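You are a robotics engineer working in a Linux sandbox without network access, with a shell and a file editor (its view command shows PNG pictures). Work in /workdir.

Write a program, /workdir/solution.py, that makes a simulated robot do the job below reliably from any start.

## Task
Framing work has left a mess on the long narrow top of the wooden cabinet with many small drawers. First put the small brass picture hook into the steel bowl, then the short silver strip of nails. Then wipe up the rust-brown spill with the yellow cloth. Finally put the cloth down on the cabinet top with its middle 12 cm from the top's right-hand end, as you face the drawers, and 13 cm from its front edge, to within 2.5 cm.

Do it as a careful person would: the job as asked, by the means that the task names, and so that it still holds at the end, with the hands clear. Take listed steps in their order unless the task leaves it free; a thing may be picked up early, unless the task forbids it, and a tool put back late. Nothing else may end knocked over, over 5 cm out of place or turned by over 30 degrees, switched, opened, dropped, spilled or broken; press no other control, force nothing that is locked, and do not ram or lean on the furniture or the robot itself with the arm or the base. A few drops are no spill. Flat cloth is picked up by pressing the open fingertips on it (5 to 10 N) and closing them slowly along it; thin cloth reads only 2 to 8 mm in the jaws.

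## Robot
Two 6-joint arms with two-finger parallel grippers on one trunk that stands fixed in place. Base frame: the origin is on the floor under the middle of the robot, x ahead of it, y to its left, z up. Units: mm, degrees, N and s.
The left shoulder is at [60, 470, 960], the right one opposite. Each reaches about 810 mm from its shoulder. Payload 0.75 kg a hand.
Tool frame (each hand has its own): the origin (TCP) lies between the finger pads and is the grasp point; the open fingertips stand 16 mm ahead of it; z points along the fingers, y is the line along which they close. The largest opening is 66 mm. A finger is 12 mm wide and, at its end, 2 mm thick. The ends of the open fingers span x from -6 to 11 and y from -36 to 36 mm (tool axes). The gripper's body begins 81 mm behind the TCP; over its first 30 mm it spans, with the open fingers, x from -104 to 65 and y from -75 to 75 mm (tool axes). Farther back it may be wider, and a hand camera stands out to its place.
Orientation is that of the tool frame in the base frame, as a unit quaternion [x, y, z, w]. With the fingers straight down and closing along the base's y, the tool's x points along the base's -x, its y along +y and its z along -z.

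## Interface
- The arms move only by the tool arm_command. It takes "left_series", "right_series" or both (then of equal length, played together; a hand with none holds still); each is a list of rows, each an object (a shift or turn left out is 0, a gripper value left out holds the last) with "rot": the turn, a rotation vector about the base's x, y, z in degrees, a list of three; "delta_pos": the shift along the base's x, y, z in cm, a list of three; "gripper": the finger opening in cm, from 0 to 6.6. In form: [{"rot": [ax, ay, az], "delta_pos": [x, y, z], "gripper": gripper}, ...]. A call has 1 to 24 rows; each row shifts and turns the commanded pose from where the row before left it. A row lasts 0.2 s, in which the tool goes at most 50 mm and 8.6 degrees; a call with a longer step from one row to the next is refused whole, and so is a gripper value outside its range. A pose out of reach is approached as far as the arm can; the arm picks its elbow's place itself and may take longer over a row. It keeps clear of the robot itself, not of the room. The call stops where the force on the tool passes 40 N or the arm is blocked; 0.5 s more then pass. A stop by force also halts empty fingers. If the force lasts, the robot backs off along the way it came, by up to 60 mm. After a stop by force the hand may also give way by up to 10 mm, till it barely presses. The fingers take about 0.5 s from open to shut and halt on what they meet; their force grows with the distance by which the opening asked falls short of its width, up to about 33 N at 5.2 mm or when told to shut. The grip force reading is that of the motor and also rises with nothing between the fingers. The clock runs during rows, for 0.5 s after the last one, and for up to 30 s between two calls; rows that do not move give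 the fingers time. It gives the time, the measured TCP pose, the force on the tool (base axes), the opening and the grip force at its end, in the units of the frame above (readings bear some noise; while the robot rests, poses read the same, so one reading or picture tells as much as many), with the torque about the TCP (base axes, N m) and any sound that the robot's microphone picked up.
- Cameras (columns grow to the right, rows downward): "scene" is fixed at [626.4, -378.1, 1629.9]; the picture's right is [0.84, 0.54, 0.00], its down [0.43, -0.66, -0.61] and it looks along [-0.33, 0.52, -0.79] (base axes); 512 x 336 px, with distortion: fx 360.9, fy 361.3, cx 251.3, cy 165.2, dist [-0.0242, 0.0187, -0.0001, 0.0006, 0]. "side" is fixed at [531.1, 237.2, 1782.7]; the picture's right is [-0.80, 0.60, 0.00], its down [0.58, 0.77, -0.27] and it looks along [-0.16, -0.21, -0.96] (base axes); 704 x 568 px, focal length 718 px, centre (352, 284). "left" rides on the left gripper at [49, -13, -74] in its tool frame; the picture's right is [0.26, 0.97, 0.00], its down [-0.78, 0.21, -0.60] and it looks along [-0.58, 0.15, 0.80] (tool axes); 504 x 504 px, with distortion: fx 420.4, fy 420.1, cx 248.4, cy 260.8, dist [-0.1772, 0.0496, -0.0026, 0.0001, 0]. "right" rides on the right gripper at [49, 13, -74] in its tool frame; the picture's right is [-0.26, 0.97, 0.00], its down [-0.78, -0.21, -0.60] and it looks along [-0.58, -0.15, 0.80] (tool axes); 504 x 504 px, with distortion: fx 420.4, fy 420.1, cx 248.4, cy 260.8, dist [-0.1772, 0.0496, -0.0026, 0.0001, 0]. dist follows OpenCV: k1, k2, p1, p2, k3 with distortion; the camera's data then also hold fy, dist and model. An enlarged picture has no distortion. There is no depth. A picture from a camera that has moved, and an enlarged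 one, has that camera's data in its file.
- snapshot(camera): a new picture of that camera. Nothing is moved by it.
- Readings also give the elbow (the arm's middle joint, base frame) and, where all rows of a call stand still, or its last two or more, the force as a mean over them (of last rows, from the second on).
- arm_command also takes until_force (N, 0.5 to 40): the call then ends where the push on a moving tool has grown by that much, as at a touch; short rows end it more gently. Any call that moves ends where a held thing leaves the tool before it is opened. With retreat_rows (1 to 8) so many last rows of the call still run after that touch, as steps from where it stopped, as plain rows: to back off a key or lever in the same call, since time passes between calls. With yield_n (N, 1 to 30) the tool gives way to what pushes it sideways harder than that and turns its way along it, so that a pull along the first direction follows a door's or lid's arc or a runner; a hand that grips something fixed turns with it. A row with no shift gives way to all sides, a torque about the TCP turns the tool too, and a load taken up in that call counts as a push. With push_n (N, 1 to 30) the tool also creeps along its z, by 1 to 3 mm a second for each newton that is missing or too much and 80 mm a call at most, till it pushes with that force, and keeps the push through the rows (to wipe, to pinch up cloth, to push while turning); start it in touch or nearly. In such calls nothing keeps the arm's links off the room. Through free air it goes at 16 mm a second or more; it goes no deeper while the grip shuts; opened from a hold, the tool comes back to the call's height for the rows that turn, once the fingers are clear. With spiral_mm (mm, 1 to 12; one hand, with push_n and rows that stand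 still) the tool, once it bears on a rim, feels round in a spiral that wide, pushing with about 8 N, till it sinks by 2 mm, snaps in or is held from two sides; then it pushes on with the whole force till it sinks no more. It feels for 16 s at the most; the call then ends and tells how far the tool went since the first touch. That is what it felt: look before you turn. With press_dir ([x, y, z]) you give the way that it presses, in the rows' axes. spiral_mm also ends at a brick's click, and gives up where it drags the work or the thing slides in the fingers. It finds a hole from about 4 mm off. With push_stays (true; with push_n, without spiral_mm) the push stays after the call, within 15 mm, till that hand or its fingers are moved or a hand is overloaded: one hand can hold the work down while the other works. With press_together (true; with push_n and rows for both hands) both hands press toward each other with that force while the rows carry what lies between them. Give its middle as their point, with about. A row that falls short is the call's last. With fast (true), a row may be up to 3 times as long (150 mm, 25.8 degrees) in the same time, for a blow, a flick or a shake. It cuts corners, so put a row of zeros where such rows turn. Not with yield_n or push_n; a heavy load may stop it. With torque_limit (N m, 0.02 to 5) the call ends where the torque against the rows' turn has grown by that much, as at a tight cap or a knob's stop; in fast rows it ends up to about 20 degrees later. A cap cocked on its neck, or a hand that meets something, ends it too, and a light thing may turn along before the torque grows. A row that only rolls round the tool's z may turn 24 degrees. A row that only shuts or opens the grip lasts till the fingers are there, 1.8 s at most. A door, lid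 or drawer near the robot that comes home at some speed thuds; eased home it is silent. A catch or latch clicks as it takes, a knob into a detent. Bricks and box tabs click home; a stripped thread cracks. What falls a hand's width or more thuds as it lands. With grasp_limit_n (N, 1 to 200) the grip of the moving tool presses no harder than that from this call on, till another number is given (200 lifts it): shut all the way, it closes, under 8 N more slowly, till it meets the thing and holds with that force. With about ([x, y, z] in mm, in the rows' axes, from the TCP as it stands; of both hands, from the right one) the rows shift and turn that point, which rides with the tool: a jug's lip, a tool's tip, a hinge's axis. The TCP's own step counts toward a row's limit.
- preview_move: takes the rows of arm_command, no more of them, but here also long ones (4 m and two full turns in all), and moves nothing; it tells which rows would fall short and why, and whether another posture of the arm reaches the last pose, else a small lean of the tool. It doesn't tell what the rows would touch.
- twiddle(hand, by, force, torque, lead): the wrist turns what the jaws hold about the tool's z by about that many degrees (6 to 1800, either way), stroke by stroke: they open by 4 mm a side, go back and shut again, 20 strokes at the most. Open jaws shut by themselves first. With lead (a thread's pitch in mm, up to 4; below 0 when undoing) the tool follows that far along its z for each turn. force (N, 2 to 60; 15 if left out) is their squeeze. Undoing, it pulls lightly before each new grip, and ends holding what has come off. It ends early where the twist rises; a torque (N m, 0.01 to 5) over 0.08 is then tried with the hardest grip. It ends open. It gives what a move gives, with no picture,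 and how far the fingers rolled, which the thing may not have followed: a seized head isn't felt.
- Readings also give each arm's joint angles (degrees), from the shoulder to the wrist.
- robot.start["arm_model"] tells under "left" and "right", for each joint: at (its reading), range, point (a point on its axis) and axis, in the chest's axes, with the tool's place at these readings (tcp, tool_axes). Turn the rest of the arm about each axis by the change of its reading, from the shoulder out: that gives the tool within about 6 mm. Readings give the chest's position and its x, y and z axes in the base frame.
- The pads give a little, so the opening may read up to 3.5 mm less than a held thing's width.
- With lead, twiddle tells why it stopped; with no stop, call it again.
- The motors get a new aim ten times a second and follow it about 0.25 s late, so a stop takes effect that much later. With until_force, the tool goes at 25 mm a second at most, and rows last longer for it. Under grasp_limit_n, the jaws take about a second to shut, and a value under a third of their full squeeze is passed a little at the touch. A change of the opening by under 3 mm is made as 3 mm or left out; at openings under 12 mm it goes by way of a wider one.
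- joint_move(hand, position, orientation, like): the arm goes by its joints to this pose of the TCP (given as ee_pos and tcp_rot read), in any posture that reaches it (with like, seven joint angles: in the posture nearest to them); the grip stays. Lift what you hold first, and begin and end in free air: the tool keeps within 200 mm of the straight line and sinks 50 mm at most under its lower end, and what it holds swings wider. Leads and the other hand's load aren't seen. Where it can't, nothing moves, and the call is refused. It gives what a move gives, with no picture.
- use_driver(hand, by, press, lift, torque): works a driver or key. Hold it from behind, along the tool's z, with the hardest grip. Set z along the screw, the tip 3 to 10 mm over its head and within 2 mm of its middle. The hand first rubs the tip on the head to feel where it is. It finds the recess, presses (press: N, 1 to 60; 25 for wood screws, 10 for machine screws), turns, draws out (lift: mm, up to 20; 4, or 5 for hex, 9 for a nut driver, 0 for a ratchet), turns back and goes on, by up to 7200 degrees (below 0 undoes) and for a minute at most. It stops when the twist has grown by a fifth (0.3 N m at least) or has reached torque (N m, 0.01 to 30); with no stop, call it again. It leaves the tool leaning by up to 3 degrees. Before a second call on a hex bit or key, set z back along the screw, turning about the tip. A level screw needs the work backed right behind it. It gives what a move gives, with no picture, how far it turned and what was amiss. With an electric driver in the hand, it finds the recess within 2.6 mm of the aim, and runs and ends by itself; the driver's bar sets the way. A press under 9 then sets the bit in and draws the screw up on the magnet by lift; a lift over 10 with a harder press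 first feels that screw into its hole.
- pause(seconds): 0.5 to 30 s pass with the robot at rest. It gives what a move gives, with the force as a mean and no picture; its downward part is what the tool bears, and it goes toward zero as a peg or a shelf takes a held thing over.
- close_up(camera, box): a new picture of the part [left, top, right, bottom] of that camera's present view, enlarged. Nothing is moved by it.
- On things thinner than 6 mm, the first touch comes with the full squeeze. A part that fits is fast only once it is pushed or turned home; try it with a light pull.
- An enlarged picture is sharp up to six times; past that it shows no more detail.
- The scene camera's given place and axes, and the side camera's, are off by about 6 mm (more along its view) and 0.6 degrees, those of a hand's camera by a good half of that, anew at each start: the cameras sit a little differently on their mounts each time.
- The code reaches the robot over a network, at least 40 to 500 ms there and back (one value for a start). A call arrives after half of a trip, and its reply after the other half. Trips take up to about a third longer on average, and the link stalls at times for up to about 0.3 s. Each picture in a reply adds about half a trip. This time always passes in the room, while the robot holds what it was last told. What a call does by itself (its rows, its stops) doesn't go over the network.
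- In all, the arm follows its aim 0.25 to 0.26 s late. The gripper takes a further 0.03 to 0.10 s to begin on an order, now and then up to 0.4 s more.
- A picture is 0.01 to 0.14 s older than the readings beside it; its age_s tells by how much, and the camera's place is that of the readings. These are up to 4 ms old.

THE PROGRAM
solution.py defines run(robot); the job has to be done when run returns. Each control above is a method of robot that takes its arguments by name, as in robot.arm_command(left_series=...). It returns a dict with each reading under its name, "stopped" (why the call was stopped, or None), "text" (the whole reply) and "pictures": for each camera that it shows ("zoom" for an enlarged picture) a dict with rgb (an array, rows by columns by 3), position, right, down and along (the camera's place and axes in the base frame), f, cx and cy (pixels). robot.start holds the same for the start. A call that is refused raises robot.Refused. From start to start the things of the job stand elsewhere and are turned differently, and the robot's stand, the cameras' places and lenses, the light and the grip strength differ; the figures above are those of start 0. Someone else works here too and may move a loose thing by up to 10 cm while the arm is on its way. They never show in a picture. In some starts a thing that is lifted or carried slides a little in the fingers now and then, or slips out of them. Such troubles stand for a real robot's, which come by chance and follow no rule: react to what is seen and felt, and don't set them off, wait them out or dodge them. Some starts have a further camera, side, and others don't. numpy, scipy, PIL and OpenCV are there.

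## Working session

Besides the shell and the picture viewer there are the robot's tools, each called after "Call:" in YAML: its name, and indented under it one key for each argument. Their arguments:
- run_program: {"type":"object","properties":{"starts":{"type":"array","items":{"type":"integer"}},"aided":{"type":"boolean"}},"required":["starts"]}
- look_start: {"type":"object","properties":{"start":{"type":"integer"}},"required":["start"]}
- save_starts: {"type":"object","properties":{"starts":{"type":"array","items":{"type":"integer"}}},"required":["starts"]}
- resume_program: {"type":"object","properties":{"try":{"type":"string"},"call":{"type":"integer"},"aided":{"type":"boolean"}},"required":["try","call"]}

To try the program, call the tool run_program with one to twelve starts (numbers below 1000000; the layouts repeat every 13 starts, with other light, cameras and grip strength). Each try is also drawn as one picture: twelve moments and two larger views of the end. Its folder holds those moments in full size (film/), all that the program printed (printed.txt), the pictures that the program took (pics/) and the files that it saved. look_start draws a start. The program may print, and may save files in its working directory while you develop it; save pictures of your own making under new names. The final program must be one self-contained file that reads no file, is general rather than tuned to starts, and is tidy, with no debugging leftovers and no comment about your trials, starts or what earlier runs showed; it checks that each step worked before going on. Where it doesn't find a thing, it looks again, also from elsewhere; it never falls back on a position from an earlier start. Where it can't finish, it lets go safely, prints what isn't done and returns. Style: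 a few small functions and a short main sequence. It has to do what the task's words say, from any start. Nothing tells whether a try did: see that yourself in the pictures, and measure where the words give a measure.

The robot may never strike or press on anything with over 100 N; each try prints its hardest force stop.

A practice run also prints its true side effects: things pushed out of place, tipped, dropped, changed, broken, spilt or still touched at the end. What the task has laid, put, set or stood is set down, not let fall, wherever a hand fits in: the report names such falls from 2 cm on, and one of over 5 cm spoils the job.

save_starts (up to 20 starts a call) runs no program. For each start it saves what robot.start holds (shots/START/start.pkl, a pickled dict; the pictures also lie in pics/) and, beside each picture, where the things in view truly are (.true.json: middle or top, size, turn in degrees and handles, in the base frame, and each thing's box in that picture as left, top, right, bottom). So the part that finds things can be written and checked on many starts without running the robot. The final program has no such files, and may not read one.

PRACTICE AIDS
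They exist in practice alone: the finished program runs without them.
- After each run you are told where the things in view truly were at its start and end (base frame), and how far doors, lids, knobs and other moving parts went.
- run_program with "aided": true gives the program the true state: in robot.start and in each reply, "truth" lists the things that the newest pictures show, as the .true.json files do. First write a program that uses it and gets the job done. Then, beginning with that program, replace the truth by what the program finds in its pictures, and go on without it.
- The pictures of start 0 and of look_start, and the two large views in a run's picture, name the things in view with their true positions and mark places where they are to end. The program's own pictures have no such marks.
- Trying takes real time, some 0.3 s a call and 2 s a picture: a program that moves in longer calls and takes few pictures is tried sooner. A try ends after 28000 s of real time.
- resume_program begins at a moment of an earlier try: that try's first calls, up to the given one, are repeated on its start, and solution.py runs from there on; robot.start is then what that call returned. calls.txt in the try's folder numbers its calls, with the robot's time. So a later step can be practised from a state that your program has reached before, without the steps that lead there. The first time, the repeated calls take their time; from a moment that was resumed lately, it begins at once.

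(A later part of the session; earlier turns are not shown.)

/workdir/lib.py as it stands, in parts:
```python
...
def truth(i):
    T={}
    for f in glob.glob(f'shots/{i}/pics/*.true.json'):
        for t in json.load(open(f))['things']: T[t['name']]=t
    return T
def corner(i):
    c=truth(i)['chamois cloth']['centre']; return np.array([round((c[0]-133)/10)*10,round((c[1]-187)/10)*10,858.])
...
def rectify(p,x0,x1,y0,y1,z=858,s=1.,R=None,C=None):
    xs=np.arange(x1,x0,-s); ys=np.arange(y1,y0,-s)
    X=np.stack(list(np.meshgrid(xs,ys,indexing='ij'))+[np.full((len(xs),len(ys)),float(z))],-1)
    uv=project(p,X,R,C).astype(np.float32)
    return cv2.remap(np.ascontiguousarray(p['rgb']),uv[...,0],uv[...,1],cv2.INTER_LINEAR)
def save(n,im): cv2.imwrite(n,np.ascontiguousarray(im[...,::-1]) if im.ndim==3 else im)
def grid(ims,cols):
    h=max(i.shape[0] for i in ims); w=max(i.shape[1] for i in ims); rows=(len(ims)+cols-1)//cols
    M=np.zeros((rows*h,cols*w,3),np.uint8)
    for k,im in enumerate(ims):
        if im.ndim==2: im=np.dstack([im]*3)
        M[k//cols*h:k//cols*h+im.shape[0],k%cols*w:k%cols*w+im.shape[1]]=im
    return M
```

View /workdir/v/a.png

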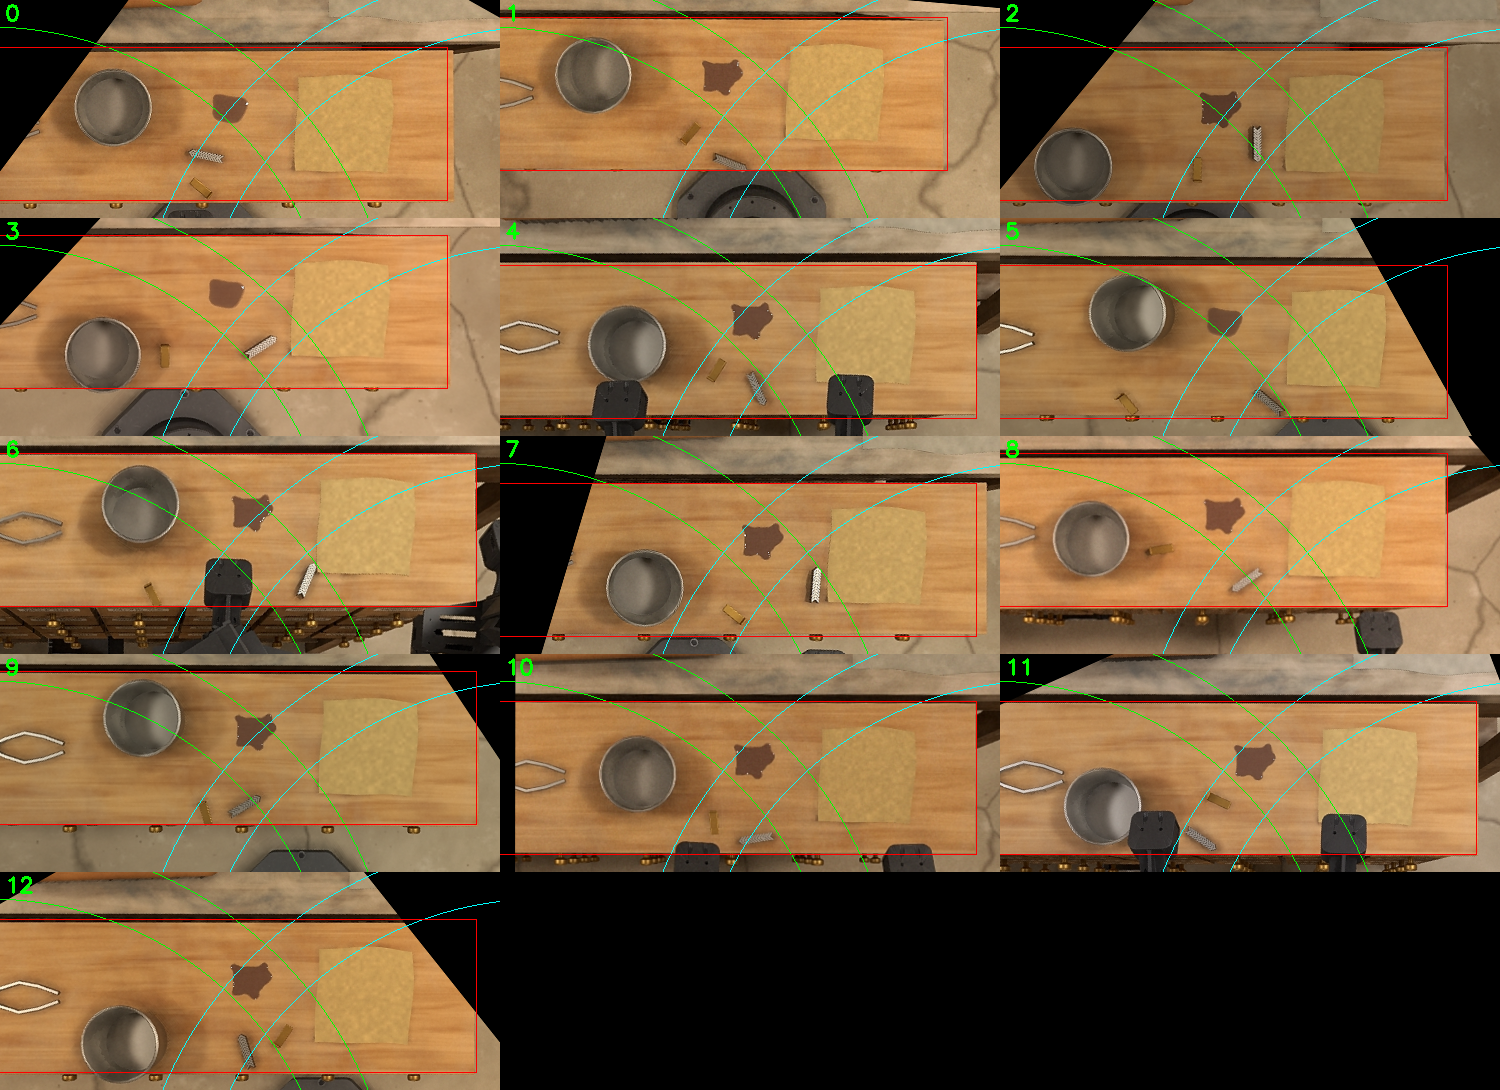

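```bash
cd /workdir; cat > base.py <<'E'
import numpy as np, pickle, time, cv2
from scipy.spatial.transform import Rotation as Rot
LOG=[]
def pose(yaw,lean=0,side=0):
    return Rot.from_euler('ZYX',[yaw,-lean,side],degrees=True)*Rot.from_quat([0,1,0,0])
class Hand:
    def __init__(s,robot,name):
        s.robot=robot;s.name=name;s.r=robot.start
        s.cp=s.pos.copy();s.cr=s.rot
    @property
    def pos(s): return np.array(s.r[s.name+'_ee_pos'],float)
    @property
    def rot(s): return Rot.from_quat(s.r[s.name+'_tcp_rot'])
    def log(s,tag):
        r=s.r;h=s.name
        LOG.append(dict(tag=tag,hand=h,cp=s.cp.copy(),cr=s.cr.as_quat(),r={k:v for k,v in r.items() if k!='text'}))
        print(tag,'t',r['clock'],'cmd',s.cp.round(1),'err',(s.pos-s.cp).round(1),'rerr',(s.rot*s.cr.inv()).as_rotvec(degrees=True).round(1),'F',r[h+'_ft_force'],'w',r[h+'_width'],r[h+'_gripper_force'],r.get('stopped'))
    def go(s,p=None,R=None,g=None,step=30,n=None,hold=0,tag='go',**kw):
        p=s.cp if p is None else np.array(p,float); R=s.cr if R is None else R
        d=p-s.cp; rv=(R*s.cr.inv()).as_rotvec(degrees=True)
        if n is None: n=int(max(1,np.ceil(np.linalg.norm(d)/step),np.ceil(np.linalg.norm(rv)/7)))
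        row={'delta_pos':list(d/n/10),'rot':list(rv/n)}
        if g is not None: row['gripper']=g/10
        rows=[row]*n+[{'delta_pos':[0,0,0]}]*hold
        for k in range(0,len(rows),24):
            s.r=s.robot.arm_command(**{s.name+'_series':rows[k:k+24]},**kw)
        s.cp=p.copy();s.cr=R
        s.log(tag)
    def snap(s,cam=None,tag='snap',box=None):
        cam=cam or s.name
        r=s.robot.snapshot(camera=cam) if box is None else s.robot.close_up(camera=cam,box=box)
        p=r['pictures'][cam if box is None else 'zoom']
        LOG.append(dict(tag=tag,hand=s.name,cam=cam,pic=p,r={k:v for k,v in s.r.items() if k not in('text','pictures')},truth=r.get('truth')))
        return p
def proj(p,X):
    c=(np.array(X,float)-p['position'])@np.array([p['right'],p['down'],p['along']]).T
    return c[...,:2]/c[...,2:]*p['f']+[p['cx'],p['cy']]
def boxof(p,lo,hi):
    uv=proj(p,[[x,y,858] for x in(lo[0],hi[0]) for y in (lo[1],hi[1])]); h,w=p['rgb'].shape[:2]
    return [int(max(0,uv[:,0].min())),int(max(0,uv[:,1].min())),int(min(w,uv[:,0].max())),int(min(h,uv[:,1].max()))]
def things(r): return {t['name']:t for t in r['truth']}
def dump(): pickle.dump(LOG,open('log.pkl','wb'))
E
cat base.py - > solution.py <<'E'
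def run(robot):
    s=robot.start; T=things(s); c=T['chamois cloth']['centre']; x0,y0=round((c[0]-133)/10)*10,round((c[1]-187)/10)*10
    L,R=Hand(robot,'left'),Hand(robot,'right')
    LOG.append(dict(tag='start',r=s))
    print(robot.preview_move(left_series=[{'delta_pos':[0,0,0]}])['text'])
    print(robot.preview_move(left_series=[{'delta_pos':[60,0,0]}]))
    L.go([300,330,1100],pose(0)); R.go([280,-350,1100],pose(0))
    for a in (-20,200,420):
        L.snap('side','side',boxof(s['pictures']['side'],(x0-10,y0+a),(x0+270,y0+a+260)))
    for p,yaw,lean in [([380,200,1080],0,0),([380,100,1000],-45,0),([420,100,950],-45,0),([420,100,950],-100,0),([420,100,950],20,0),([450,0,950],-45,25),([450,-60,940],-50,35),([480,220,1000],-30,0),([330,300,1100],-60,0)]:
        L.go(p,pose(yaw,lean)); L.snap()
    for p,yaw,lean in [([380,-200,1080],0,0),([450,-200,1000],0,0),([490,-150,930],35,0),([490,-150,930],35,20),([490,-150,930],35,40),([500,30,940],50,45),([400,-50,950],45,0),([400,-50,950],100,0),([400,-50,1050],45,0)]:
        R.go(p,pose(yaw,lean)); R.snap()
    dump()
E
```

```text
(no output)
```

Call:
run_program:
  starts: [0,3,7,12]
  aided: true

```text
start 0: the program ran to its end; ended at 56 s after 43 calls; force stops 0; side effects: none; picture: runs/003_start0/film.png
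truly, at the start (base frame, mm): picture hook middle [386.0, 118.0, 865.0], turned -131.0 degrees; weighing bowl middle [523.0, 264.0, 888.0], turned -70.0 degrees; nail strip middle [441.0, 110.0, 863.0], turned 78.0 degrees; chamois cloth middle [493.0, -123.0, 859.0], its own corners [[415.0, -40.0, 864.0], [410.0, -196.0, 859.0], [567.0, -204.0, 860.0], [572.0, -46.0, 859.0]], 100% lying open; glaze library top top [490.0, 500.0, 858.0], turned -90.0 degrees; deep teal drawer middle [447.0, 105.0, 780.0], slid to 0.0 (shut 0.0, open 172.0); deep black drawer middle [447.0, 263.0, 780.0], slid to 0.0 (shut 0.0, open 172.0); deep cream drawer middle [447.0, -53.0, 780.0], slid to 0.0 (shut 0.0, open 172.0); deep grey drawer middle [447.0, -211.0, 780.0], slid to 0.0 (shut 0.0, open 172.0); deep red drawer middle [447.0, 421.0, 780.0], slid to 0.0 (shut 0.0, open 172.0); mid teal drawer middle [447.0, 105.0, 687.0], slid to 0.0 (shut 0.0, open 172.0)
truly, at the end (base frame, mm): picture hook middle [386.0, 118.0, 865.0], turned -131.0 degrees; weighing bowl middle [523.0, 264.0, 888.0], turned -70.0 degrees; nail strip middle [441.0, 110.0, 863.0], turned 78.0 degrees; chamois cloth middle [493.0, -123.0, 859.0], its own corners [[415.0, -40.0, 864.0], [410.0, -196.0, 859.0], [567.0, -204.0, 860.0], [572.0, -46.0, 859.0]], 100% lying open; glaze library top top [490.0, 500.0, 858.0], turned -90.0 degrees; deep cream drawer middle [447.0, -53.0, 780.0], slid to 0.0 (shut 0.0, open 172.0); deep teal drawer middle [447.0, 105.0, 780.0], slid to 0.0 (shut 0.0, open 172.0); deep grey drawer middle [447.0, -211.0, 780.0], slid to 0.0 (shut 0.0, open 172.0); deep black drawer middle [447.0, 263.0, 780.0], slid to 0.0 (shut 0.0, open 172.0); mid cream drawer middle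 [447.0, -53.0, 687.0], slid to 0.0 (shut 0.0, open 172.0); deep red drawer middle [447.0, 421.0, 780.0], slid to 0.0 (shut 0.0, open 172.0); dipping tongs middle [488.0, 524.0, 862.0], turned -90.0 degrees; dipping tongs leg middle [491.0, 521.0, 862.0], turned to 0.0 degrees (shut 0.0, open 40.0); mid teal drawer middle [447.0, 105.0, 687.0], slid to 0.0 (shut 0.0, open 172.0); mid black drawer middle [447.0, 263.0, 687.0], slid to 0.0 (shut 0.0, open 172.0); rolling pin middle [710.0, 300.0, 886.0], turned 92.0 degrees
truly, parts that move: deep teal drawer slides from 0 (shut) to 172 (open) mm: 0 at the start, 0 to 0 on the way, 0 at the end; deep black drawer slides from 0 (shut) to 172 (open) mm: 0 at the start, 0 to 0 on the way, 0 at the end; deep cream drawer slides from 0 (shut) to 172 (open) mm: 0 at the start, 0 to 0 on the way, 0 at the end; deep grey drawer slides from 0 (shut) to 172 (open) mm: 0 at the start, 0 to 0 on the way, 0 at the end; deep red drawer slides from 0 (shut) to 172 (open) mm: 0 at the start, 0 to 0 on the way, 0 at the end; mid teal drawer slides from 0 (shut) to 172 (open) mm: 0 at the start, 0 to 0 on the way, 0 at the end; dipping tongs leg turns from 0 (shut) to 40 (open) degrees: 0 at the start, 0 to 0 on the way, 0 at the end; deep yellow drawer slides from 0 (shut) to 172 (open) mm: 0 at the start, 0 to 0 on the way, 0 at the end
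-1.0, 0.0, 0.0], 'now': 0.0, 'shut_open': [0.0, 172.0]}, {'name': 'mid teal drawer', 'centre': [447.0, 105.0, 687.0], 'handles': [[342.0, 105.0, 685.0]], 'moves': 'slides', 'axis': [-1.0, 0.0, 0.0], 'now': 0.0, 'shut_open': [0.0, 172.0]}], 'pictures': {}}
go t 2.6 cmd [ 300.  330. 1100.] err [ 2.1 -3.9  1.1] rerr [0.2 0.6 0.1] F [10.2, -7.2, 8.7] w 66.1 0.1 None
go t 5.1 cmd [ 280. -350. 1100.] err [2.9 1.2 2. ] rerr [0.1 0.6 0. ] F [8.2, 5.3, 6.5] w 66.1 0.1 None
go t 8.6 cmd [ 380.  200. 1080.] err [-2.4  3.9  0.6] rerr [-0.2  0.  -0.1] F [-13.1, 11.4, -10.0] w 66.1 0.2 None
go t 11.3 cmd [ 380.  100. 1000.] err [-2.7  5.  -0.4] rerr [0.1 1.1 0.5] F [-13.5, 15.8, -5.4] w 66.1 0.0 None
go t 13.2 cmd [420. 100. 950.] err [-4.   3.5  0.5] rerr [-0.1  1.3 -0. ] F [-15.3, 15.1, -4.8] w 66.1 0.1 None
go t 16.1 cmd [420. 100. 950.] err [-3.1  2.1 -0.4] rerr [0.1 1.6 0.5] F [-18.0, 17.3, -5.6] w 66.1 0.0 None
go t 21.1 cmd [420. 100. 950.] err [-1.2  2.1 -6.3] rerr [ 0.6  0.3 -0.2] F [-4.2, 4.6, -3.6] w 66.1 0.0 None
go t 24.4 cmd [450.   0. 950.] err [-3.2  4.9 -3.5] rerr [0.3 1.2 0.3] F [-14.4, 18.0, -2.8] w 66.1 0.0 None
go t 26.3 cmd [450. -60. 940.] err [-2.7  5.5 -3.9] rerr [ 0.6  1.2 -0.1] F [-14.3, 20.2, -0.9] w 66.1 0.0 None
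go t 29.9 cmd [ 480.  220. 1000.] err [ -3.3  -2.4 -16.5] rerr [0.4 2.5 0.2] F [5.7, -3.3, -4.4] w 66.1 0.2 None
go t 32.6 cmd [ 330.  300. 1100.] err [ 5.6 -1.9 -1.1] rerr [-0.3  1.5  0.7] F [12.2, -6.5, 6.4] w 66.1 0.1 None
go t 35.4 cmd [ 380. -200. 1080.] err [-1.8 -4.7  0.6] rerr [0.5 0.1 0. ] F [-11.3, -10.7, -9.7] w 66.1 0.2 None
go t 37.5 cmd [ 450. -200. 1000.] err [-4.9 -2.6  1. ] rerr [ 0.3  0.5 -0.1] F [-14.2, -9.6, -3.4] w 66.1 0.1 None
go t 39.8 cmd [ 490. -150.  930.] err [-3.8 -5.2 -0.6] rerr [ 0.3  0.9 -0.4] F [-16.6, -12.8, -4.0] w 66.1 0.1 None
go t 41.7 cmd [ 490. -150.  930.] err [ -2.8  -3.7 -15.6] rerr [-0.6  2.5  0.3] F [15.9, 9.9, -1.9] w 66.1 0.1 None
go t 43.7 cmd [ 490. -150.  930.] err [ -1.8  -2.7 -14.6] rerr [-0.8  2.3  0.3] F [14.1, 8.8, -3.3] w 66.1 0.1 None
go t 46.5 cmd [500.  30. 940.] err [-3.1 -7.1 -4.9] rerr [-0.2  1.   0.5] F [-14.3, -14.8, -0.5] w 66.1 0.0 None
go t 49.2 cmd [400. -50. 950.] err [-1.2 -4.6 -0.1] rerr [0.4 0.5 0.3] F [-15.8, -19.0, -5.9] w 66.1 0.0 None
go t 52.2 cmd [400. -50. 950.] err [-2.  -2.8 -1.1] rerr [-0.2  1.7 -0.5] F [-12.2, -15.3, -3.9] w 66.1 0.1 None
go t 55.0 cmd [ 400.  -50. 1050.] err [ -0.3  -2.5 -14.5] rerr [0.5 0.9 7. ] F [-5.4, -6.4, -2.0] w 66.1 0.2 None

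start 3: the program ran to its end; ended at 54 s after 43 calls; force stops 0; side effects: none; picture: runs/003_start3/film.png
truly, at the start (base frame, mm): picture hook middle [465.0, 173.0, 865.0], turned 0.0 degrees; weighing bowl middle [476.0, 282.0, 888.0], turned -44.0 degrees; nail strip middle [481.0, 12.0, 863.0], turned -57.0 degrees; chamois cloth middle [543.0, -123.0, 859.0], its own corners [[465.0, -40.0, 864.0], [460.0, -196.0, 859.0], [617.0, -204.0, 860.0], [622.0, -47.0, 859.0]], 100% lying open; glaze library top top [540.0, 500.0, 858.0], turned -90.0 degrees; deep teal drawer middle [497.0, 105.0, 780.0], slid to 0.0 (shut 0.0, open 172.0); deep black drawer middle [497.0, 263.0, 780.0], slid to 0.0 (shut 0.0, open 172.0); deep cream drawer middle [497.0, -53.0, 780.0], slid to 0.0 (shut 0.0, open 172.0); deep grey drawer middle [497.0, -211.0, 780.0], slid to 0.0 (shut 0.0, open 172.0)
truly, at the end (base frame, mm): picture hook middle [465.0, 173.0, 865.0], turned 0.0 degrees; weighing bowl middle [476.0, 282.0, 888.0], turned -44.0 degrees; nail strip middle [481.0, 12.0, 863.0], turned -57.0 degrees; chamois cloth middle [543.0, -123.0, 859.0], its own corners [[465.0, -40.0, 864.0], [460.0, -196.0, 859.0], [617.0, -204.0, 860.0], [622.0, -47.0, 859.0]], 100% lying open; glaze library top top [540.0, 500.0, 858.0], turned -90.0 degrees; deep cream drawer middle [497.0, -53.0, 780.0], slid to 0.0 (shut 0.0, open 172.0); deep grey drawer middle [497.0, -211.0, 780.0], slid to 0.0 (shut 0.0, open 172.0); deep teal drawer middle [497.0, 105.0, 780.0], slid to 0.0 (shut 0.0, open 172.0); deep black drawer middle [497.0, 263.0, 780.0], slid to 0.0 (shut 0.0, open 172.0); mid cream drawer middle [497.0, -53.0, 687.0], slid to 0.0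 (shut 0.0, open 172.0); deep red drawer middle [497.0, 421.0, 780.0], slid to 0.0 (shut 0.0, open 172.0); dipping tongs middle [538.0, 524.0, 862.0], turned -90.0 degrees; dipping tongs leg middle [541.0, 521.0, 862.0], turned to 0.0 degrees (shut 0.0, open 40.0); mid grey drawer middle [497.0, -211.0, 687.0], slid to 0.0 (shut 0.0, open 172.0); mid teal drawer middle [497.0, 105.0, 687.0], slid to 0.0 (shut 0.0, open 172.0); mid black drawer middle [497.0, 263.0, 687.0], slid to 0.0 (shut 0.0, open 172.0)
truly, parts that move: deep teal drawer slides from 0 (shut) to 172 (open) mm: 0 at the start, 0 to 0 on the way, 0 at the end; deep black drawer slides from 0 (shut) to 172 (open) mm: 0 at the start, 0 to 0 on the way, 0 at the end; deep cream drawer slides from 0 (shut) to 172 (open) mm: 0 at the start, 0 to 0 on the way, 0 at the end; deep grey drawer slides from 0 (shut) to 172 (open) mm: 0 at the start, 0 to 0 on the way, 0 at the end; deep red drawer slides from 0 (shut) to 172 (open) mm: 0 at the start, 0 to 0 on the way, 0 at the end; dipping tongs leg turns from 0 (shut) to 40 (open) degrees: 0 at the start, 0 to 0 on the way, 0 at the end; mid black drawer slides from 0 (shut) to 172 (open) mm: 0 at the start, 0 to 0 on the way, 0 at the end; mid teal drawer slides from 0 (shut) to 172 (open) mm: 0 at the start, 0 to 0 on the way, 0 at the end
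0, 0.0, 0.0], 'now': 0.0, 'shut_open': [0.0, 172.0]}, {'name': 'deep grey drawer', 'centre': [497.0, -211.0, 780.0], 'handles': [[392.0, -211.0, 778.0]], 'moves': 'slides', 'axis': [-1.0, 0.0, 0.0], 'now': 0.0, 'shut_open': [0.0, 172.0]}], 'pictures': {}}
go t 2.5 cmd [ 300.  330. 1100.] err [ 1.2 -3.2  1.8] rerr [0.  0.3 0.2] F [10.7, -7.5, 8.2] w 65.9 0.1 None
go t 5.2 cmd [ 280. -350. 1100.] err [3.2 2.  3.4] rerr [ 0.2  0.3 -0.1] F [11.2, 7.2, 5.4] w 65.9 0.1 None
go t 8.7 cmd [ 380.  200. 1080.] err [-1.9  3.1  0.7] rerr [-0.1  0.   0.1] F [-13.0, 11.8, -9.9] w 65.9 0.1 None
go t 11.3 cmd [ 380.  100. 1000.] err [-2.8  5.4  0.9] rerr [0.1 1.2 0.7] F [-13.9, 16.2, -6.0] w 65.9 0.1 None
go t 13.2 cmd [420. 100. 950.] err [-5.3  3.5  0.3] rerr [0.1 1.2 0.3] F [-16.2, 16.7, -3.7] w 65.9 0.1 None
go t 16.0 cmd [420. 100. 950.] err [-4.2  2.9  0. ] rerr [0.2 1.7 0.3] F [-15.5, 15.3, -5.1] w 65.9 0.1 None
go t 20.8 cmd [420. 100. 950.] err [-1.6  2.4 -7.9] rerr [ 0.6  0.3 -0.1] F [3.9, -4.6, 0.0] w 65.9 0.0 None
go t 24.0 cmd [450.   0. 950.] err [-3.9  6.  -3.5] rerr [0.4 1.3 0.3] F [-15.4, 18.8, -2.8] w 65.9 0.1 None
go t 25.8 cmd [450. -60. 940.] err [-3.4  5.7 -4.1] rerr [0.4 1.5 0. ] F [-14.3, 20.8, -1.6] w 65.9 0.0 None
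go t 29.1 cmd [ 480.  220. 1000.] err [ -2.2   0.2 -18.6] rerr [0.2 2.3 0.1] F [-1.8, -0.5, -8.8] w 65.9 0.1 None
go t 31.7 cmd [ 330.  300. 1100.] err [ 5.4 -1.5 -0.5] rerr [-0.4  1.6  0.7] F [14.0, -6.8, 6.7] w 65.9 0.1 None
go t 34.3 cmd [ 380. -200. 1080.] err [-2.2 -5.   4.4] rerr [ 0.5 -0.1 -0.1] F [-12.7, -11.0, -9.3] w 65.9 0.0 None
go t 36.3 cmd [ 450. -200. 1000.] err [-5.  -4.   4.4] rerr [0.2 0.2 0. ] F [-15.2, -9.8, -5.3] w 65.9 0.0 None
go t 38.5 cmd [ 490. -150.  930.] err [-2.6 -6.1  2.9] rerr [ 0.7  0.8 -0.6] F [-18.9, -14.2, -3.8] w 65.9 0.0 None
go t 40.3 cmd [ 490. -150.  930.] err [ -1.9  -4.4 -14.8] rerr [-0.6  2.6  0.1] F [17.1, 11.3, -2.6] w 65.9 0.0 None
go t 42.3 cmd [ 490. -150.  930.] err [ -2.3  -3.3 -14.2] rerr [-0.8  2.1  0.8] F [15.0, 11.8, -3.7] w 65.9 0.0 None
go t 45.0 cmd [500.  30. 940.] err [-3.4 -6.4 -1. ] rerr [-0.   0.8  0.5] F [-14.4, -16.6, -0.8] w 65.9 0.1 None
go t 47.6 cmd [400. -50. 950.] err [-0.4 -4.4  2.8] rerr [0.7 0.5 0. ] F [-15.9, -20.6, -5.7] w 65.9 0.1 None
go t 50.4 cmd [400. -50. 950.] err [-2.3 -4.   2.4] rerr [-0.3  1.9 -0.3] F [-17.3, -21.6, -5.9] w 65.9 0.1 None
go t 53.2 cmd [ 400.  -50. 1050.] err [ -1.8  -4.6 -12.4] rerr [0.3 1.1 7. ] F [-8.6, -11.7, -3.0] w 65.9 0.0 None

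start 7: the program ran to its end; ended at 54 s after 43 calls; force stops 0; side effects: none; picture: runs/003_start7/film.png
truly, at the start (base frame, mm): picture hook middle [394.0, 68.0, 865.0], turned -129.0 degrees; weighing bowl middle [442.0, 223.0, 888.0], turned -142.0 degrees; nail strip middle [444.0, -68.0, 863.0], turned -5.0 degrees; chamois cloth middle [493.0, -173.0, 859.0], its own corners [[415.0, -90.0, 864.0], [410.0, -246.0, 859.0], [567.0, -254.0, 860.0], [572.0, -97.0, 859.0]], 100% lying open; glaze library top top [490.0, 450.0, 858.0], turned -90.0 degrees; deep teal drawer middle [447.0, 55.0, 780.0], slid to 0.0 (shut 0.0, open 172.0); deep black drawer middle [447.0, 213.0, 780.0], slid to 0.0 (shut 0.0, open 172.0); deep cream drawer middle [447.0, -103.0, 780.0], slid to 0.0 (shut 0.0, open 172.0); deep grey drawer middle [447.0, -261.0, 780.0], slid to 0.0 (shut 0.0, open 172.0); mid teal drawer middle [447.0, 55.0, 687.0], slid to 0.0 (shut 0.0, open 172.0)
truly, at the end (base frame, mm): picture hook middle [394.0, 68.0, 865.0], turned -129.0 degrees; weighing bowl middle [442.0, 223.0, 888.0], turned -142.0 degrees; nail strip middle [444.0, -68.0, 863.0], turned -5.0 degrees; chamois cloth middle [493.0, -173.0, 859.0], its own corners [[415.0, -90.0, 864.0], [410.0, -246.0, 859.0], [567.0, -254.0, 860.0], [572.0, -97.0, 859.0]], 100% lying open; glaze library top top [490.0, 450.0, 858.0], turned -90.0 degrees; deep cream drawer middle [447.0, -103.0, 780.0], slid to 0.0 (shut 0.0, open 172.0); deep teal drawer middle [447.0, 55.0, 780.0], slid to 0.0 (shut 0.0, open 172.0); dipping tongs middle [488.0, 474.0, 862.0], turned -90.0 degrees; dipping tongs leg middle [491.0, 471.0, 862.0], turned to 0.0 degrees (shut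 0.0, open 40.0); deep grey drawer middle [447.0, -261.0, 780.0], slid to 0.0 (shut 0.0, open 172.0); deep red drawer middle [447.0, 371.0, 780.0], slid to 0.0 (shut 0.0, open 172.0); deep black drawer middle [447.0, 213.0, 780.0], slid to 0.0 (shut 0.0, open 172.0); mid cream drawer middle [447.0, -103.0, 687.0], slid to 0.0 (shut 0.0, open 172.0); mid teal drawer middle [447.0, 55.0, 687.0], slid to 0.0 (shut 0.0, open 172.0); mid red drawer middle [447.0, 371.0, 687.0], slid to 0.0 (shut 0.0, open 172.0); rolling pin middle [710.0, 250.0, 886.0], turned 92.0 degrees
truly, parts that move: deep teal drawer slides from 0 (shut) to 172 (open) mm: 0 at the start, 0 to 0 on the way, 0 at the end; deep black drawer slides from 0 (shut) to 172 (open) mm: 0 at the start, 0 to 0 on the way, 0 at the end; deep cream drawer slides from 0 (shut) to 172 (open) mm: 0 at the start, 0 to 0 on the way, 0 at the end; deep grey drawer slides from 0 (shut) to 172 (open) mm: 0 at the start, 0 to 0 on the way, 0 at the end; mid teal drawer slides from 0 (shut) to 172 (open) mm: 0 at the start, 0 to 0 on the way, 0 at the end; dipping tongs leg turns from 0 (shut) to 40 (open) degrees: 0 at the start, 0 to 0 on the way, 0 at the end; deep red drawer slides from 0 (shut) to 172 (open) mm: 0 at the start, 0 to 0 on the way, 0 at the end; deep yellow drawer slides from 0 (shut) to 172 (open) mm: 0 at the start, 0 to 0 on the way, 0 at the end
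0.0, 0.0], 'now': 0.0, 'shut_open': [0.0, 172.0]}, {'name': 'mid teal drawer', 'centre': [447.0, 55.0, 687.0], 'handles': [[342.0, 55.0, 685.0]], 'moves': 'slides', 'axis': [-1.0, 0.0, 0.0], 'now': 0.0, 'shut_open': [0.0, 172.0]}], 'pictures': {}}
go t 3.1 cmd [ 300.  330. 1100.] err [ 2.  -2.3  2.3] rerr [-0.1  0.3  0. ] F [11.3, -7.6, 9.1] w 66.0 0.1 None
go t 5.5 cmd [ 280. -350. 1100.] err [1.5 0.5 0.4] rerr [ 0.   0.5 -0.1] F [9.4, 6.5, 6.6] w 66.0 0.0 None
go t 8.8 cmd [ 380.  200. 1080.] err [-3.4  4.4  3.7] rerr [-0.5 -0.3  0.1] F [-12.8, 11.8, -11.0] w 66.0 0.1 None
go t 11.4 cmd [ 380.  100. 1000.] err [-1.7  6.2  3.2] rerr [-0.3  1.1  0.4] F [-12.6, 16.4, -6.2] w 66.0 0.1 None
go t 13.2 cmd [420. 100. 950.] err [-4.6  5.1  1.6] rerr [-0.3  1.3  0.1] F [-15.3, 14.7, -3.4] w 66.0 0.1 None
go t 16.0 cmd [420. 100. 950.] err [-3.3  3.5  1.8] rerr [0.  2.  0.3] F [-17.5, 17.6, -5.3] w 66.0 0.0 None
go t 20.9 cmd [420. 100. 950.] err [-2.   3.5 -9.3] rerr [0.7 0.5 0. ] F [-0.2, 0.4, -3.9] w 66.0 0.0 None
go t 24.1 cmd [450.   0. 950.] err [-3.6  6.1 -0.1] rerr [-0.2  1.2  0. ] F [-12.3, 14.7, -1.0] w 66.0 0.0 None
go t 25.9 cmd [450. -60. 940.] err [-3.5  6.5 -2.7] rerr [ 0.3  1.6 -0.4] F [-14.8, 20.6, -1.6] w 66.0 0.0 None
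go t 29.1 cmd [ 480.  220. 1000.] err [ -3.2   0.4 -17.2] rerr [-0.   2.5 -0. ] F [-1.7, 0.5, -9.3] w 66.0 0.0 None
go t 31.8 cmd [ 330.  300. 1100.] err [ 2.9 -0.3  1.1] rerr [-0.4  1.8  0.4] F [12.0, -6.2, 6.6] w 66.0 0.1 None
go t 34.4 cmd [ 380. -200. 1080.] err [-3.2 -3.7  1.2] rerr [ 0.5 -0.2  0. ] F [-10.6, -10.0, -8.0] w 66.0 0.0 None
go t 36.4 cmd [ 450. -200. 1000.] err [-6.3 -3.   3.6] rerr [ 0.2  0.1 -0.2] F [-14.2, -9.1, -4.7] w 66.0 0.0 None
go t 38.6 cmd [ 490. -150.  930.] err [-4.4 -5.6  0.8] rerr [ 0.5  1.  -0.7] F [-17.3, -12.8, -2.2] w 66.0 0.1 None
go t 40.5 cmd [ 490. -150.  930.] err [ -2.9  -4.7 -18.3] rerr [-0.7  2.5  0.1] F [17.0, 11.7, -2.2] w 66.0 0.0 None
go t 42.4 cmd [ 490. -150.  930.] err [ -0.9  -4.8 -16.9] rerr [-0.9  2.5  0.3] F [15.2, 10.2, -5.2] w 66.0 0.0 None
go t 45.2 cmd [500.  30. 940.] err [-1.5 -6.  -4.3] rerr [0.  1.  0.3] F [-13.3, -14.9, -0.9] w 66.0 0.0 None
go t 47.8 cmd [400. -50. 950.] err [-0.2 -3.4 -0.1] rerr [0.5 0.5 0. ] F [-15.3, -19.0, -4.5] w 66.0 0.0 None
go t 50.6 cmd [400. -50. 950.] err [-2.8 -3.6 -0.4] rerr [-0.2  1.7 -0.5] F [-5.2, -5.6, 1.1] w 66.0 0.1 None
go t 53.5 cmd [ 400.  -50. 1050.] err [-1.3 -4.3 -9.6] rerr [0.5 0.7 5.8] F [-7.7, -9.5, -2.5] w 66.0 0.0 None

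start 12: the program ran to its end; ended at 47 s after 43 calls; force stops 0; side effects: none; picture: runs/003_start12/film.png
truly, at the start (base frame, mm): picture hook middle [425.0, -36.0, 865.0], turned 146.0 degrees; weighing bowl middle [416.0, 211.0, 888.0], turned -179.0 degrees; nail strip middle [400.0, 25.0, 863.0], turned 17.0 degrees; chamois cloth middle [493.0, -173.0, 859.0], its own corners [[415.0, -90.0, 864.0], [410.0, -246.0, 859.0], [567.0, -254.0, 860.0], [572.0, -97.0, 859.0]], 100% lying open; glaze library top top [490.0, 450.0, 858.0], turned -90.0 degrees; deep cream drawer middle [447.0, -103.0, 780.0], slid to 0.0 (shut 0.0, open 172.0); deep grey drawer middle [447.0, -261.0, 780.0], slid to 0.0 (shut 0.0, open 172.0); deep teal drawer middle [447.0, 55.0, 780.0], slid to 0.0 (shut 0.0, open 172.0); deep black drawer middle [447.0, 213.0, 780.0], slid to 0.0 (shut 0.0, open 172.0)
truly, at the end (base frame, mm): picture hook middle [425.0, -36.0, 865.0], turned 146.0 degrees; weighing bowl middle [416.0, 211.0, 888.0], turned -179.0 degrees; nail strip middle [400.0, 25.0, 863.0], turned 17.0 degrees; chamois cloth middle [493.0, -173.0, 859.0], its own corners [[415.0, -90.0, 864.0], [410.0, -246.0, 859.0], [567.0, -254.0, 860.0], [572.0, -97.0, 859.0]], 100% lying open; glaze library top top [490.0, 450.0, 858.0], turned -90.0 degrees; deep cream drawer middle [447.0, -103.0, 780.0], slid to 0.0 (shut 0.0, open 172.0); deep teal drawer middle [447.0, 55.0, 780.0], slid to 0.0 (shut 0.0, open 172.0); deep grey drawer middle [447.0, -261.0, 780.0], slid to 0.0 (shut 0.0, open 172.0); dipping tongs middle [488.0, 474.0, 862.0], turned -90.0 degrees; dipping tongs leg middle [491.0, 471.0, 862.0], turned to 0.0 degrees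 (shut 0.0, open 40.0); deep red drawer middle [447.0, 371.0, 780.0], slid to 0.0 (shut 0.0, open 172.0); deep black drawer middle [447.0, 213.0, 780.0], slid to 0.0 (shut 0.0, open 172.0); mid cream drawer middle [447.0, -103.0, 687.0], slid to 0.0 (shut 0.0, open 172.0); mid teal drawer middle [447.0, 55.0, 687.0], slid to 0.0 (shut 0.0, open 172.0); deep yellow drawer middle [447.0, 529.0, 780.0], slid to 0.0 (shut 0.0, open 172.0); mid red drawer middle [447.0, 371.0, 687.0], slid to 0.0 (shut 0.0, open 172.0)
truly, parts that move: deep cream drawer slides from 0 (shut) to 172 (open) mm: 0 at the start, 0 to 0 on the way, 0 at the end; deep grey drawer slides from 0 (shut) to 172 (open) mm: 0 at the start, 0 to 0 on the way, 0 at the end; deep teal drawer slides from 0 (shut) to 172 (open) mm: 0 at the start, 0 to 0 on the way, 0 at the end; deep black drawer slides from 0 (shut) to 172 (open) mm: 0 at the start, 0 to 0 on the way, 0 at the end; dipping tongs leg turns from 0 (shut) to 40 (open) degrees: 0 at the start, 0 to 0 on the way, 0 at the end; deep red drawer slides from 0 (shut) to 172 (open) mm: 0 at the start, 0 to 0 on the way, 0 at the end; deep yellow drawer slides from 0 (shut) to 172 (open) mm: 0 at the start, 0 to 0 on the way, 0 at the end; mid red drawer slides from 0 (shut) to 172 (open) mm: 0 at the start, 0 to 0 on the way, 0 at the end
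 0.0], 'now': 0.0, 'shut_open': [0.0, 172.0]}, {'name': 'deep black drawer', 'centre': [447.0, 213.0, 780.0], 'handles': [[342.0, 213.0, 778.0]], 'moves': 'slides', 'axis': [-1.0, 0.0, 0.0], 'now': 0.0, 'shut_open': [0.0, 172.0]}], 'pictures': {}}
go t 2.5 cmd [ 300.  330. 1100.] err [ 1.5 -0.5  0.7] rerr [0.  0.6 0.1] F [9.4, -6.6, 7.2] w 66.0 0.0 None
go t 4.8 cmd [ 280. -350. 1100.] err [2.6 2.4 2.5] rerr [ 0.   0.5 -0.1] F [11.4, 6.8, 7.7] w 66.0 0.1 None
go t 7.5 cmd [ 380.  200. 1080.] err [-3.3  3.8  2. ] rerr [-0.5  0.   0.1] F [-11.7, 9.7, -8.8] w 66.0 0.0 None
go t 9.8 cmd [ 380.  100. 1000.] err [-3.6  5.6  1. ] rerr [-0.1  1.2  0.5] F [-11.6, 13.5, -4.4] w 66.0 0.0 None
go t 11.3 cmd [420. 100. 950.] err [-5.7  3.6  0.9] rerr [-0.2  1.3  0.2] F [-12.9, 13.4, -2.4] w 66.0 0.0 None
go t 14.0 cmd [420. 100. 950.] err [-3.7  3.3  0.9] rerr [0.2 1.7 0.3] F [-11.4, 11.0, -3.1] w 66.0 0.1 None
go t 18.5 cmd [420. 100. 950.] err [-2.   3.8 -9.6] rerr [ 0.6  0.8 -0.2] F [3.3, -3.4, -1.6] w 66.0 0.1 None
go t 21.4 cmd [450.   0. 950.] err [-3.5  5.2 -2.1] rerr [0.2 1.2 0. ] F [-12.6, 15.7, -2.2] w 66.0 0.1 None
go t 23.0 cmd [450. -60. 940.] err [-4.1  7.6 -3.7] rerr [ 0.2  1.6 -0. ] F [-12.3, 17.7, -0.4] w 66.0 0.1 None
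go t 26.0 cmd [ 480.  220. 1000.] err [ -3.2   1.2 -16.4] rerr [0.4 2.4 0.2] F [0.9, -1.4, -6.7] w 66.0 0.1 None
go t 28.3 cmd [ 330.  300. 1100.] err [ 4.4 -1.4 -0.8] rerr [-0.1  1.6  0.7] F [10.7, -4.8, 6.2] w 66.0 0.0 None
go t 30.6 cmd [ 380. -200. 1080.] err [-1.8 -4.5  1.2] rerr [ 0.3  0.1 -0.1] F [-14.5, -12.0, -10.8] w 66.0 0.1 None
go t 32.4 cmd [ 450. -200. 1000.] err [-4.2 -2.2  1.6] rerr [ 0.   0.5 -0.2] F [-16.8, -11.6, -6.2] w 66.0 0.0 None
go t 34.3 cmd [ 490. -150.  930.] err [-2.7 -6.7 -0.4] rerr [ 0.2  1.2 -0.4] F [-20.6, -15.5, -3.5] w 66.0 0.2 None
go t 35.8 cmd [ 490. -150.  930.] err [ -1.2  -4.  -16.6] rerr [-0.8  2.5  0.2] F [18.6, 13.4, -0.8] w 66.0 0.0 None
go t 37.4 cmd [ 490. -150.  930.] err [ -0.2  -4.2 -16. ] rerr [-0.8  2.2  0.4] F [15.3, 10.0, -3.4] w 66.0 0.1 None
go t 39.7 cmd [500.  30. 940.] err [-1.5 -6.5 -3.8] rerr [-0.   0.7  0.4] F [-15.1, -18.7, -1.3] w 66.0 0.0 None
go t 42.1 cmd [400. -50. 950.] err [-1.2 -4.5 -0.5] rerr [ 0.4  0.6 -0.1] F [-17.2, -22.1, -6.0] w 66.0 0.1 None
go t 44.6 cmd [400. -50. 950.] err [-1.3 -3.  -1.1] rerr [-0.3  1.6 -0.5] F [2.5, 3.2, 4.1] w 66.0 0.0 None
go t 47.2 cmd [ 400.  -50. 1050.] err [ -1.1  -2.8 -13.3] rerr [0.3 0.7 7.1] F [-8.4, -9.9, -3.5] w 66.0 0.1 None
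```

```bash
cd /workdir; head -c 900 runs/003_start0/printed.txt; python3 - <<'E'
from lib import *
L=pickle.load(open('runs/003_start0/log.pkl','rb'))
ims=[cv2.resize(e['pic']['rgb'],(300,300),interpolation=cv2.INTER_AREA) for e in L if e['tag']=='snap']
save('v/a.png',grid(ims,6))
E
```

```text
every row is in reach
{'stopped': None, 'text': 'left hand would fall short: row 1 (row 1: joint 5 at its end (1 is at the shoulder); short by 449.0 mm and 0.0 degrees; no clear posture reaches the last pose from here)', 'left hand would fall short': 'row 1 (row 1: joint 5 at its end (1 is at the shoulder); short by 449.0 mm and 0.0 degrees; no clear posture reaches the last pose from here)', 'truth': [{'name': 'picture hook', 'centre': [386.0, 118.0, 865.0], 'size': [40.0, 14.0, 14.0], 'yaw': -131.0, 'tilt': 0, 'foot_top_z': [858.0, 872.0]}, {'name': 'weighing bowl', 'centre': [523.0, 264.0, 888.0], 'size': [120.0, 114.0, 60.0], 'yaw': -70.0, 'tilt': 0, 'foot_top_z': [858.0, 918.0]}, {'name': 'nail strip', 'centre': [441.0, 110.0, 863.0], 'size': [60.0, 12.0, 10.0], 'yaw': 78.0, 'tilt': 0, 'foot_top_z': [858.0, 868.0]}, {'name': 'chamois cloth', 'centre': [493.0, -123.0, 859.0], 'corner
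```

View /workdir/v/a.png

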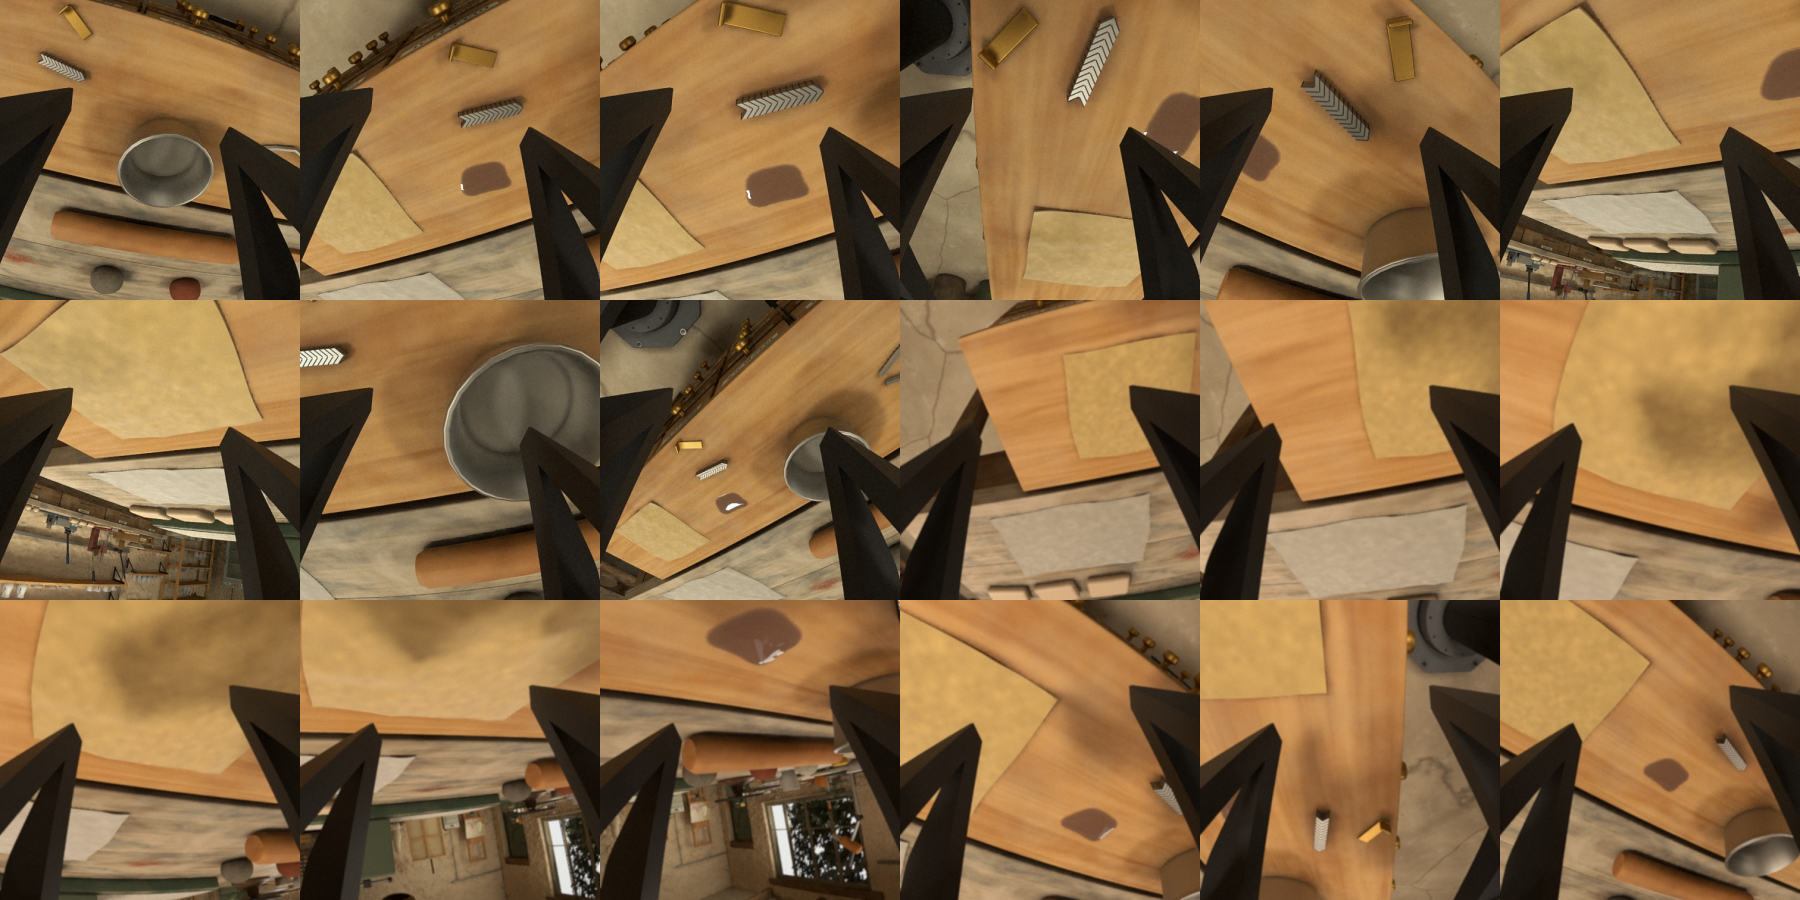

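```bash
cd /workdir; cat > gt.py <<'E'
from lib import *
from scipy.optimize import least_squares, minimize
from scipy.ndimage import map_coordinates
import sys
def chroma(rgb,blur=1):
    f=cv2.GaussianBlur(rgb.astype(np.float32),(0,0),blur)+2
    l=np.log(f); return np.dstack([l[...,0]-l[...,1],l[...,1]-l[...,2],l[...,1]])
def labels(rgb):
    c=chroma(rgb); hsv=cv2.cvtColor(cv2.GaussianBlur(rgb,(0,0),1),cv2.COLOR_RGB2HSV_FULL).astype(float)
    return c,hsv
if __name__=='__main__':
    L=pickle.load(open(sys.argv[1]+'/log.pkl','rb')); i=int(sys.argv[1].split('start')[1]); c=corner(i)
    ims=[]
    for e in L:
        if e['tag'] in('snap','side'):
            im=rectify(e['pic'],c[0]-40,c[0]+300,c[1]-40,c[1]+620,s=2).copy()
            f=lambda x,y:(int((c[1]+620-y)/2),int((c[0]+300-x)/2))
            cv2.rectangle(im,f(c[0],c[1]),f(c[0]+260,900),(255,0,0),1)
            T=truth(i)
            cv2.polylines(im,[np.array([f(*q[:2]) for q in T['chamois cloth']['corners']])],True,(0,0,255))
            for n in('picture hook','nail strip'): cv2.circle(im,f(*T[n]['centre'][:2]),2,(0,255,0),-1)
            ims.append(im)
    save('v/a.png',grid(ims,5))
E
python3 gt.py runs/003_start0
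```

```text
(no output)
```

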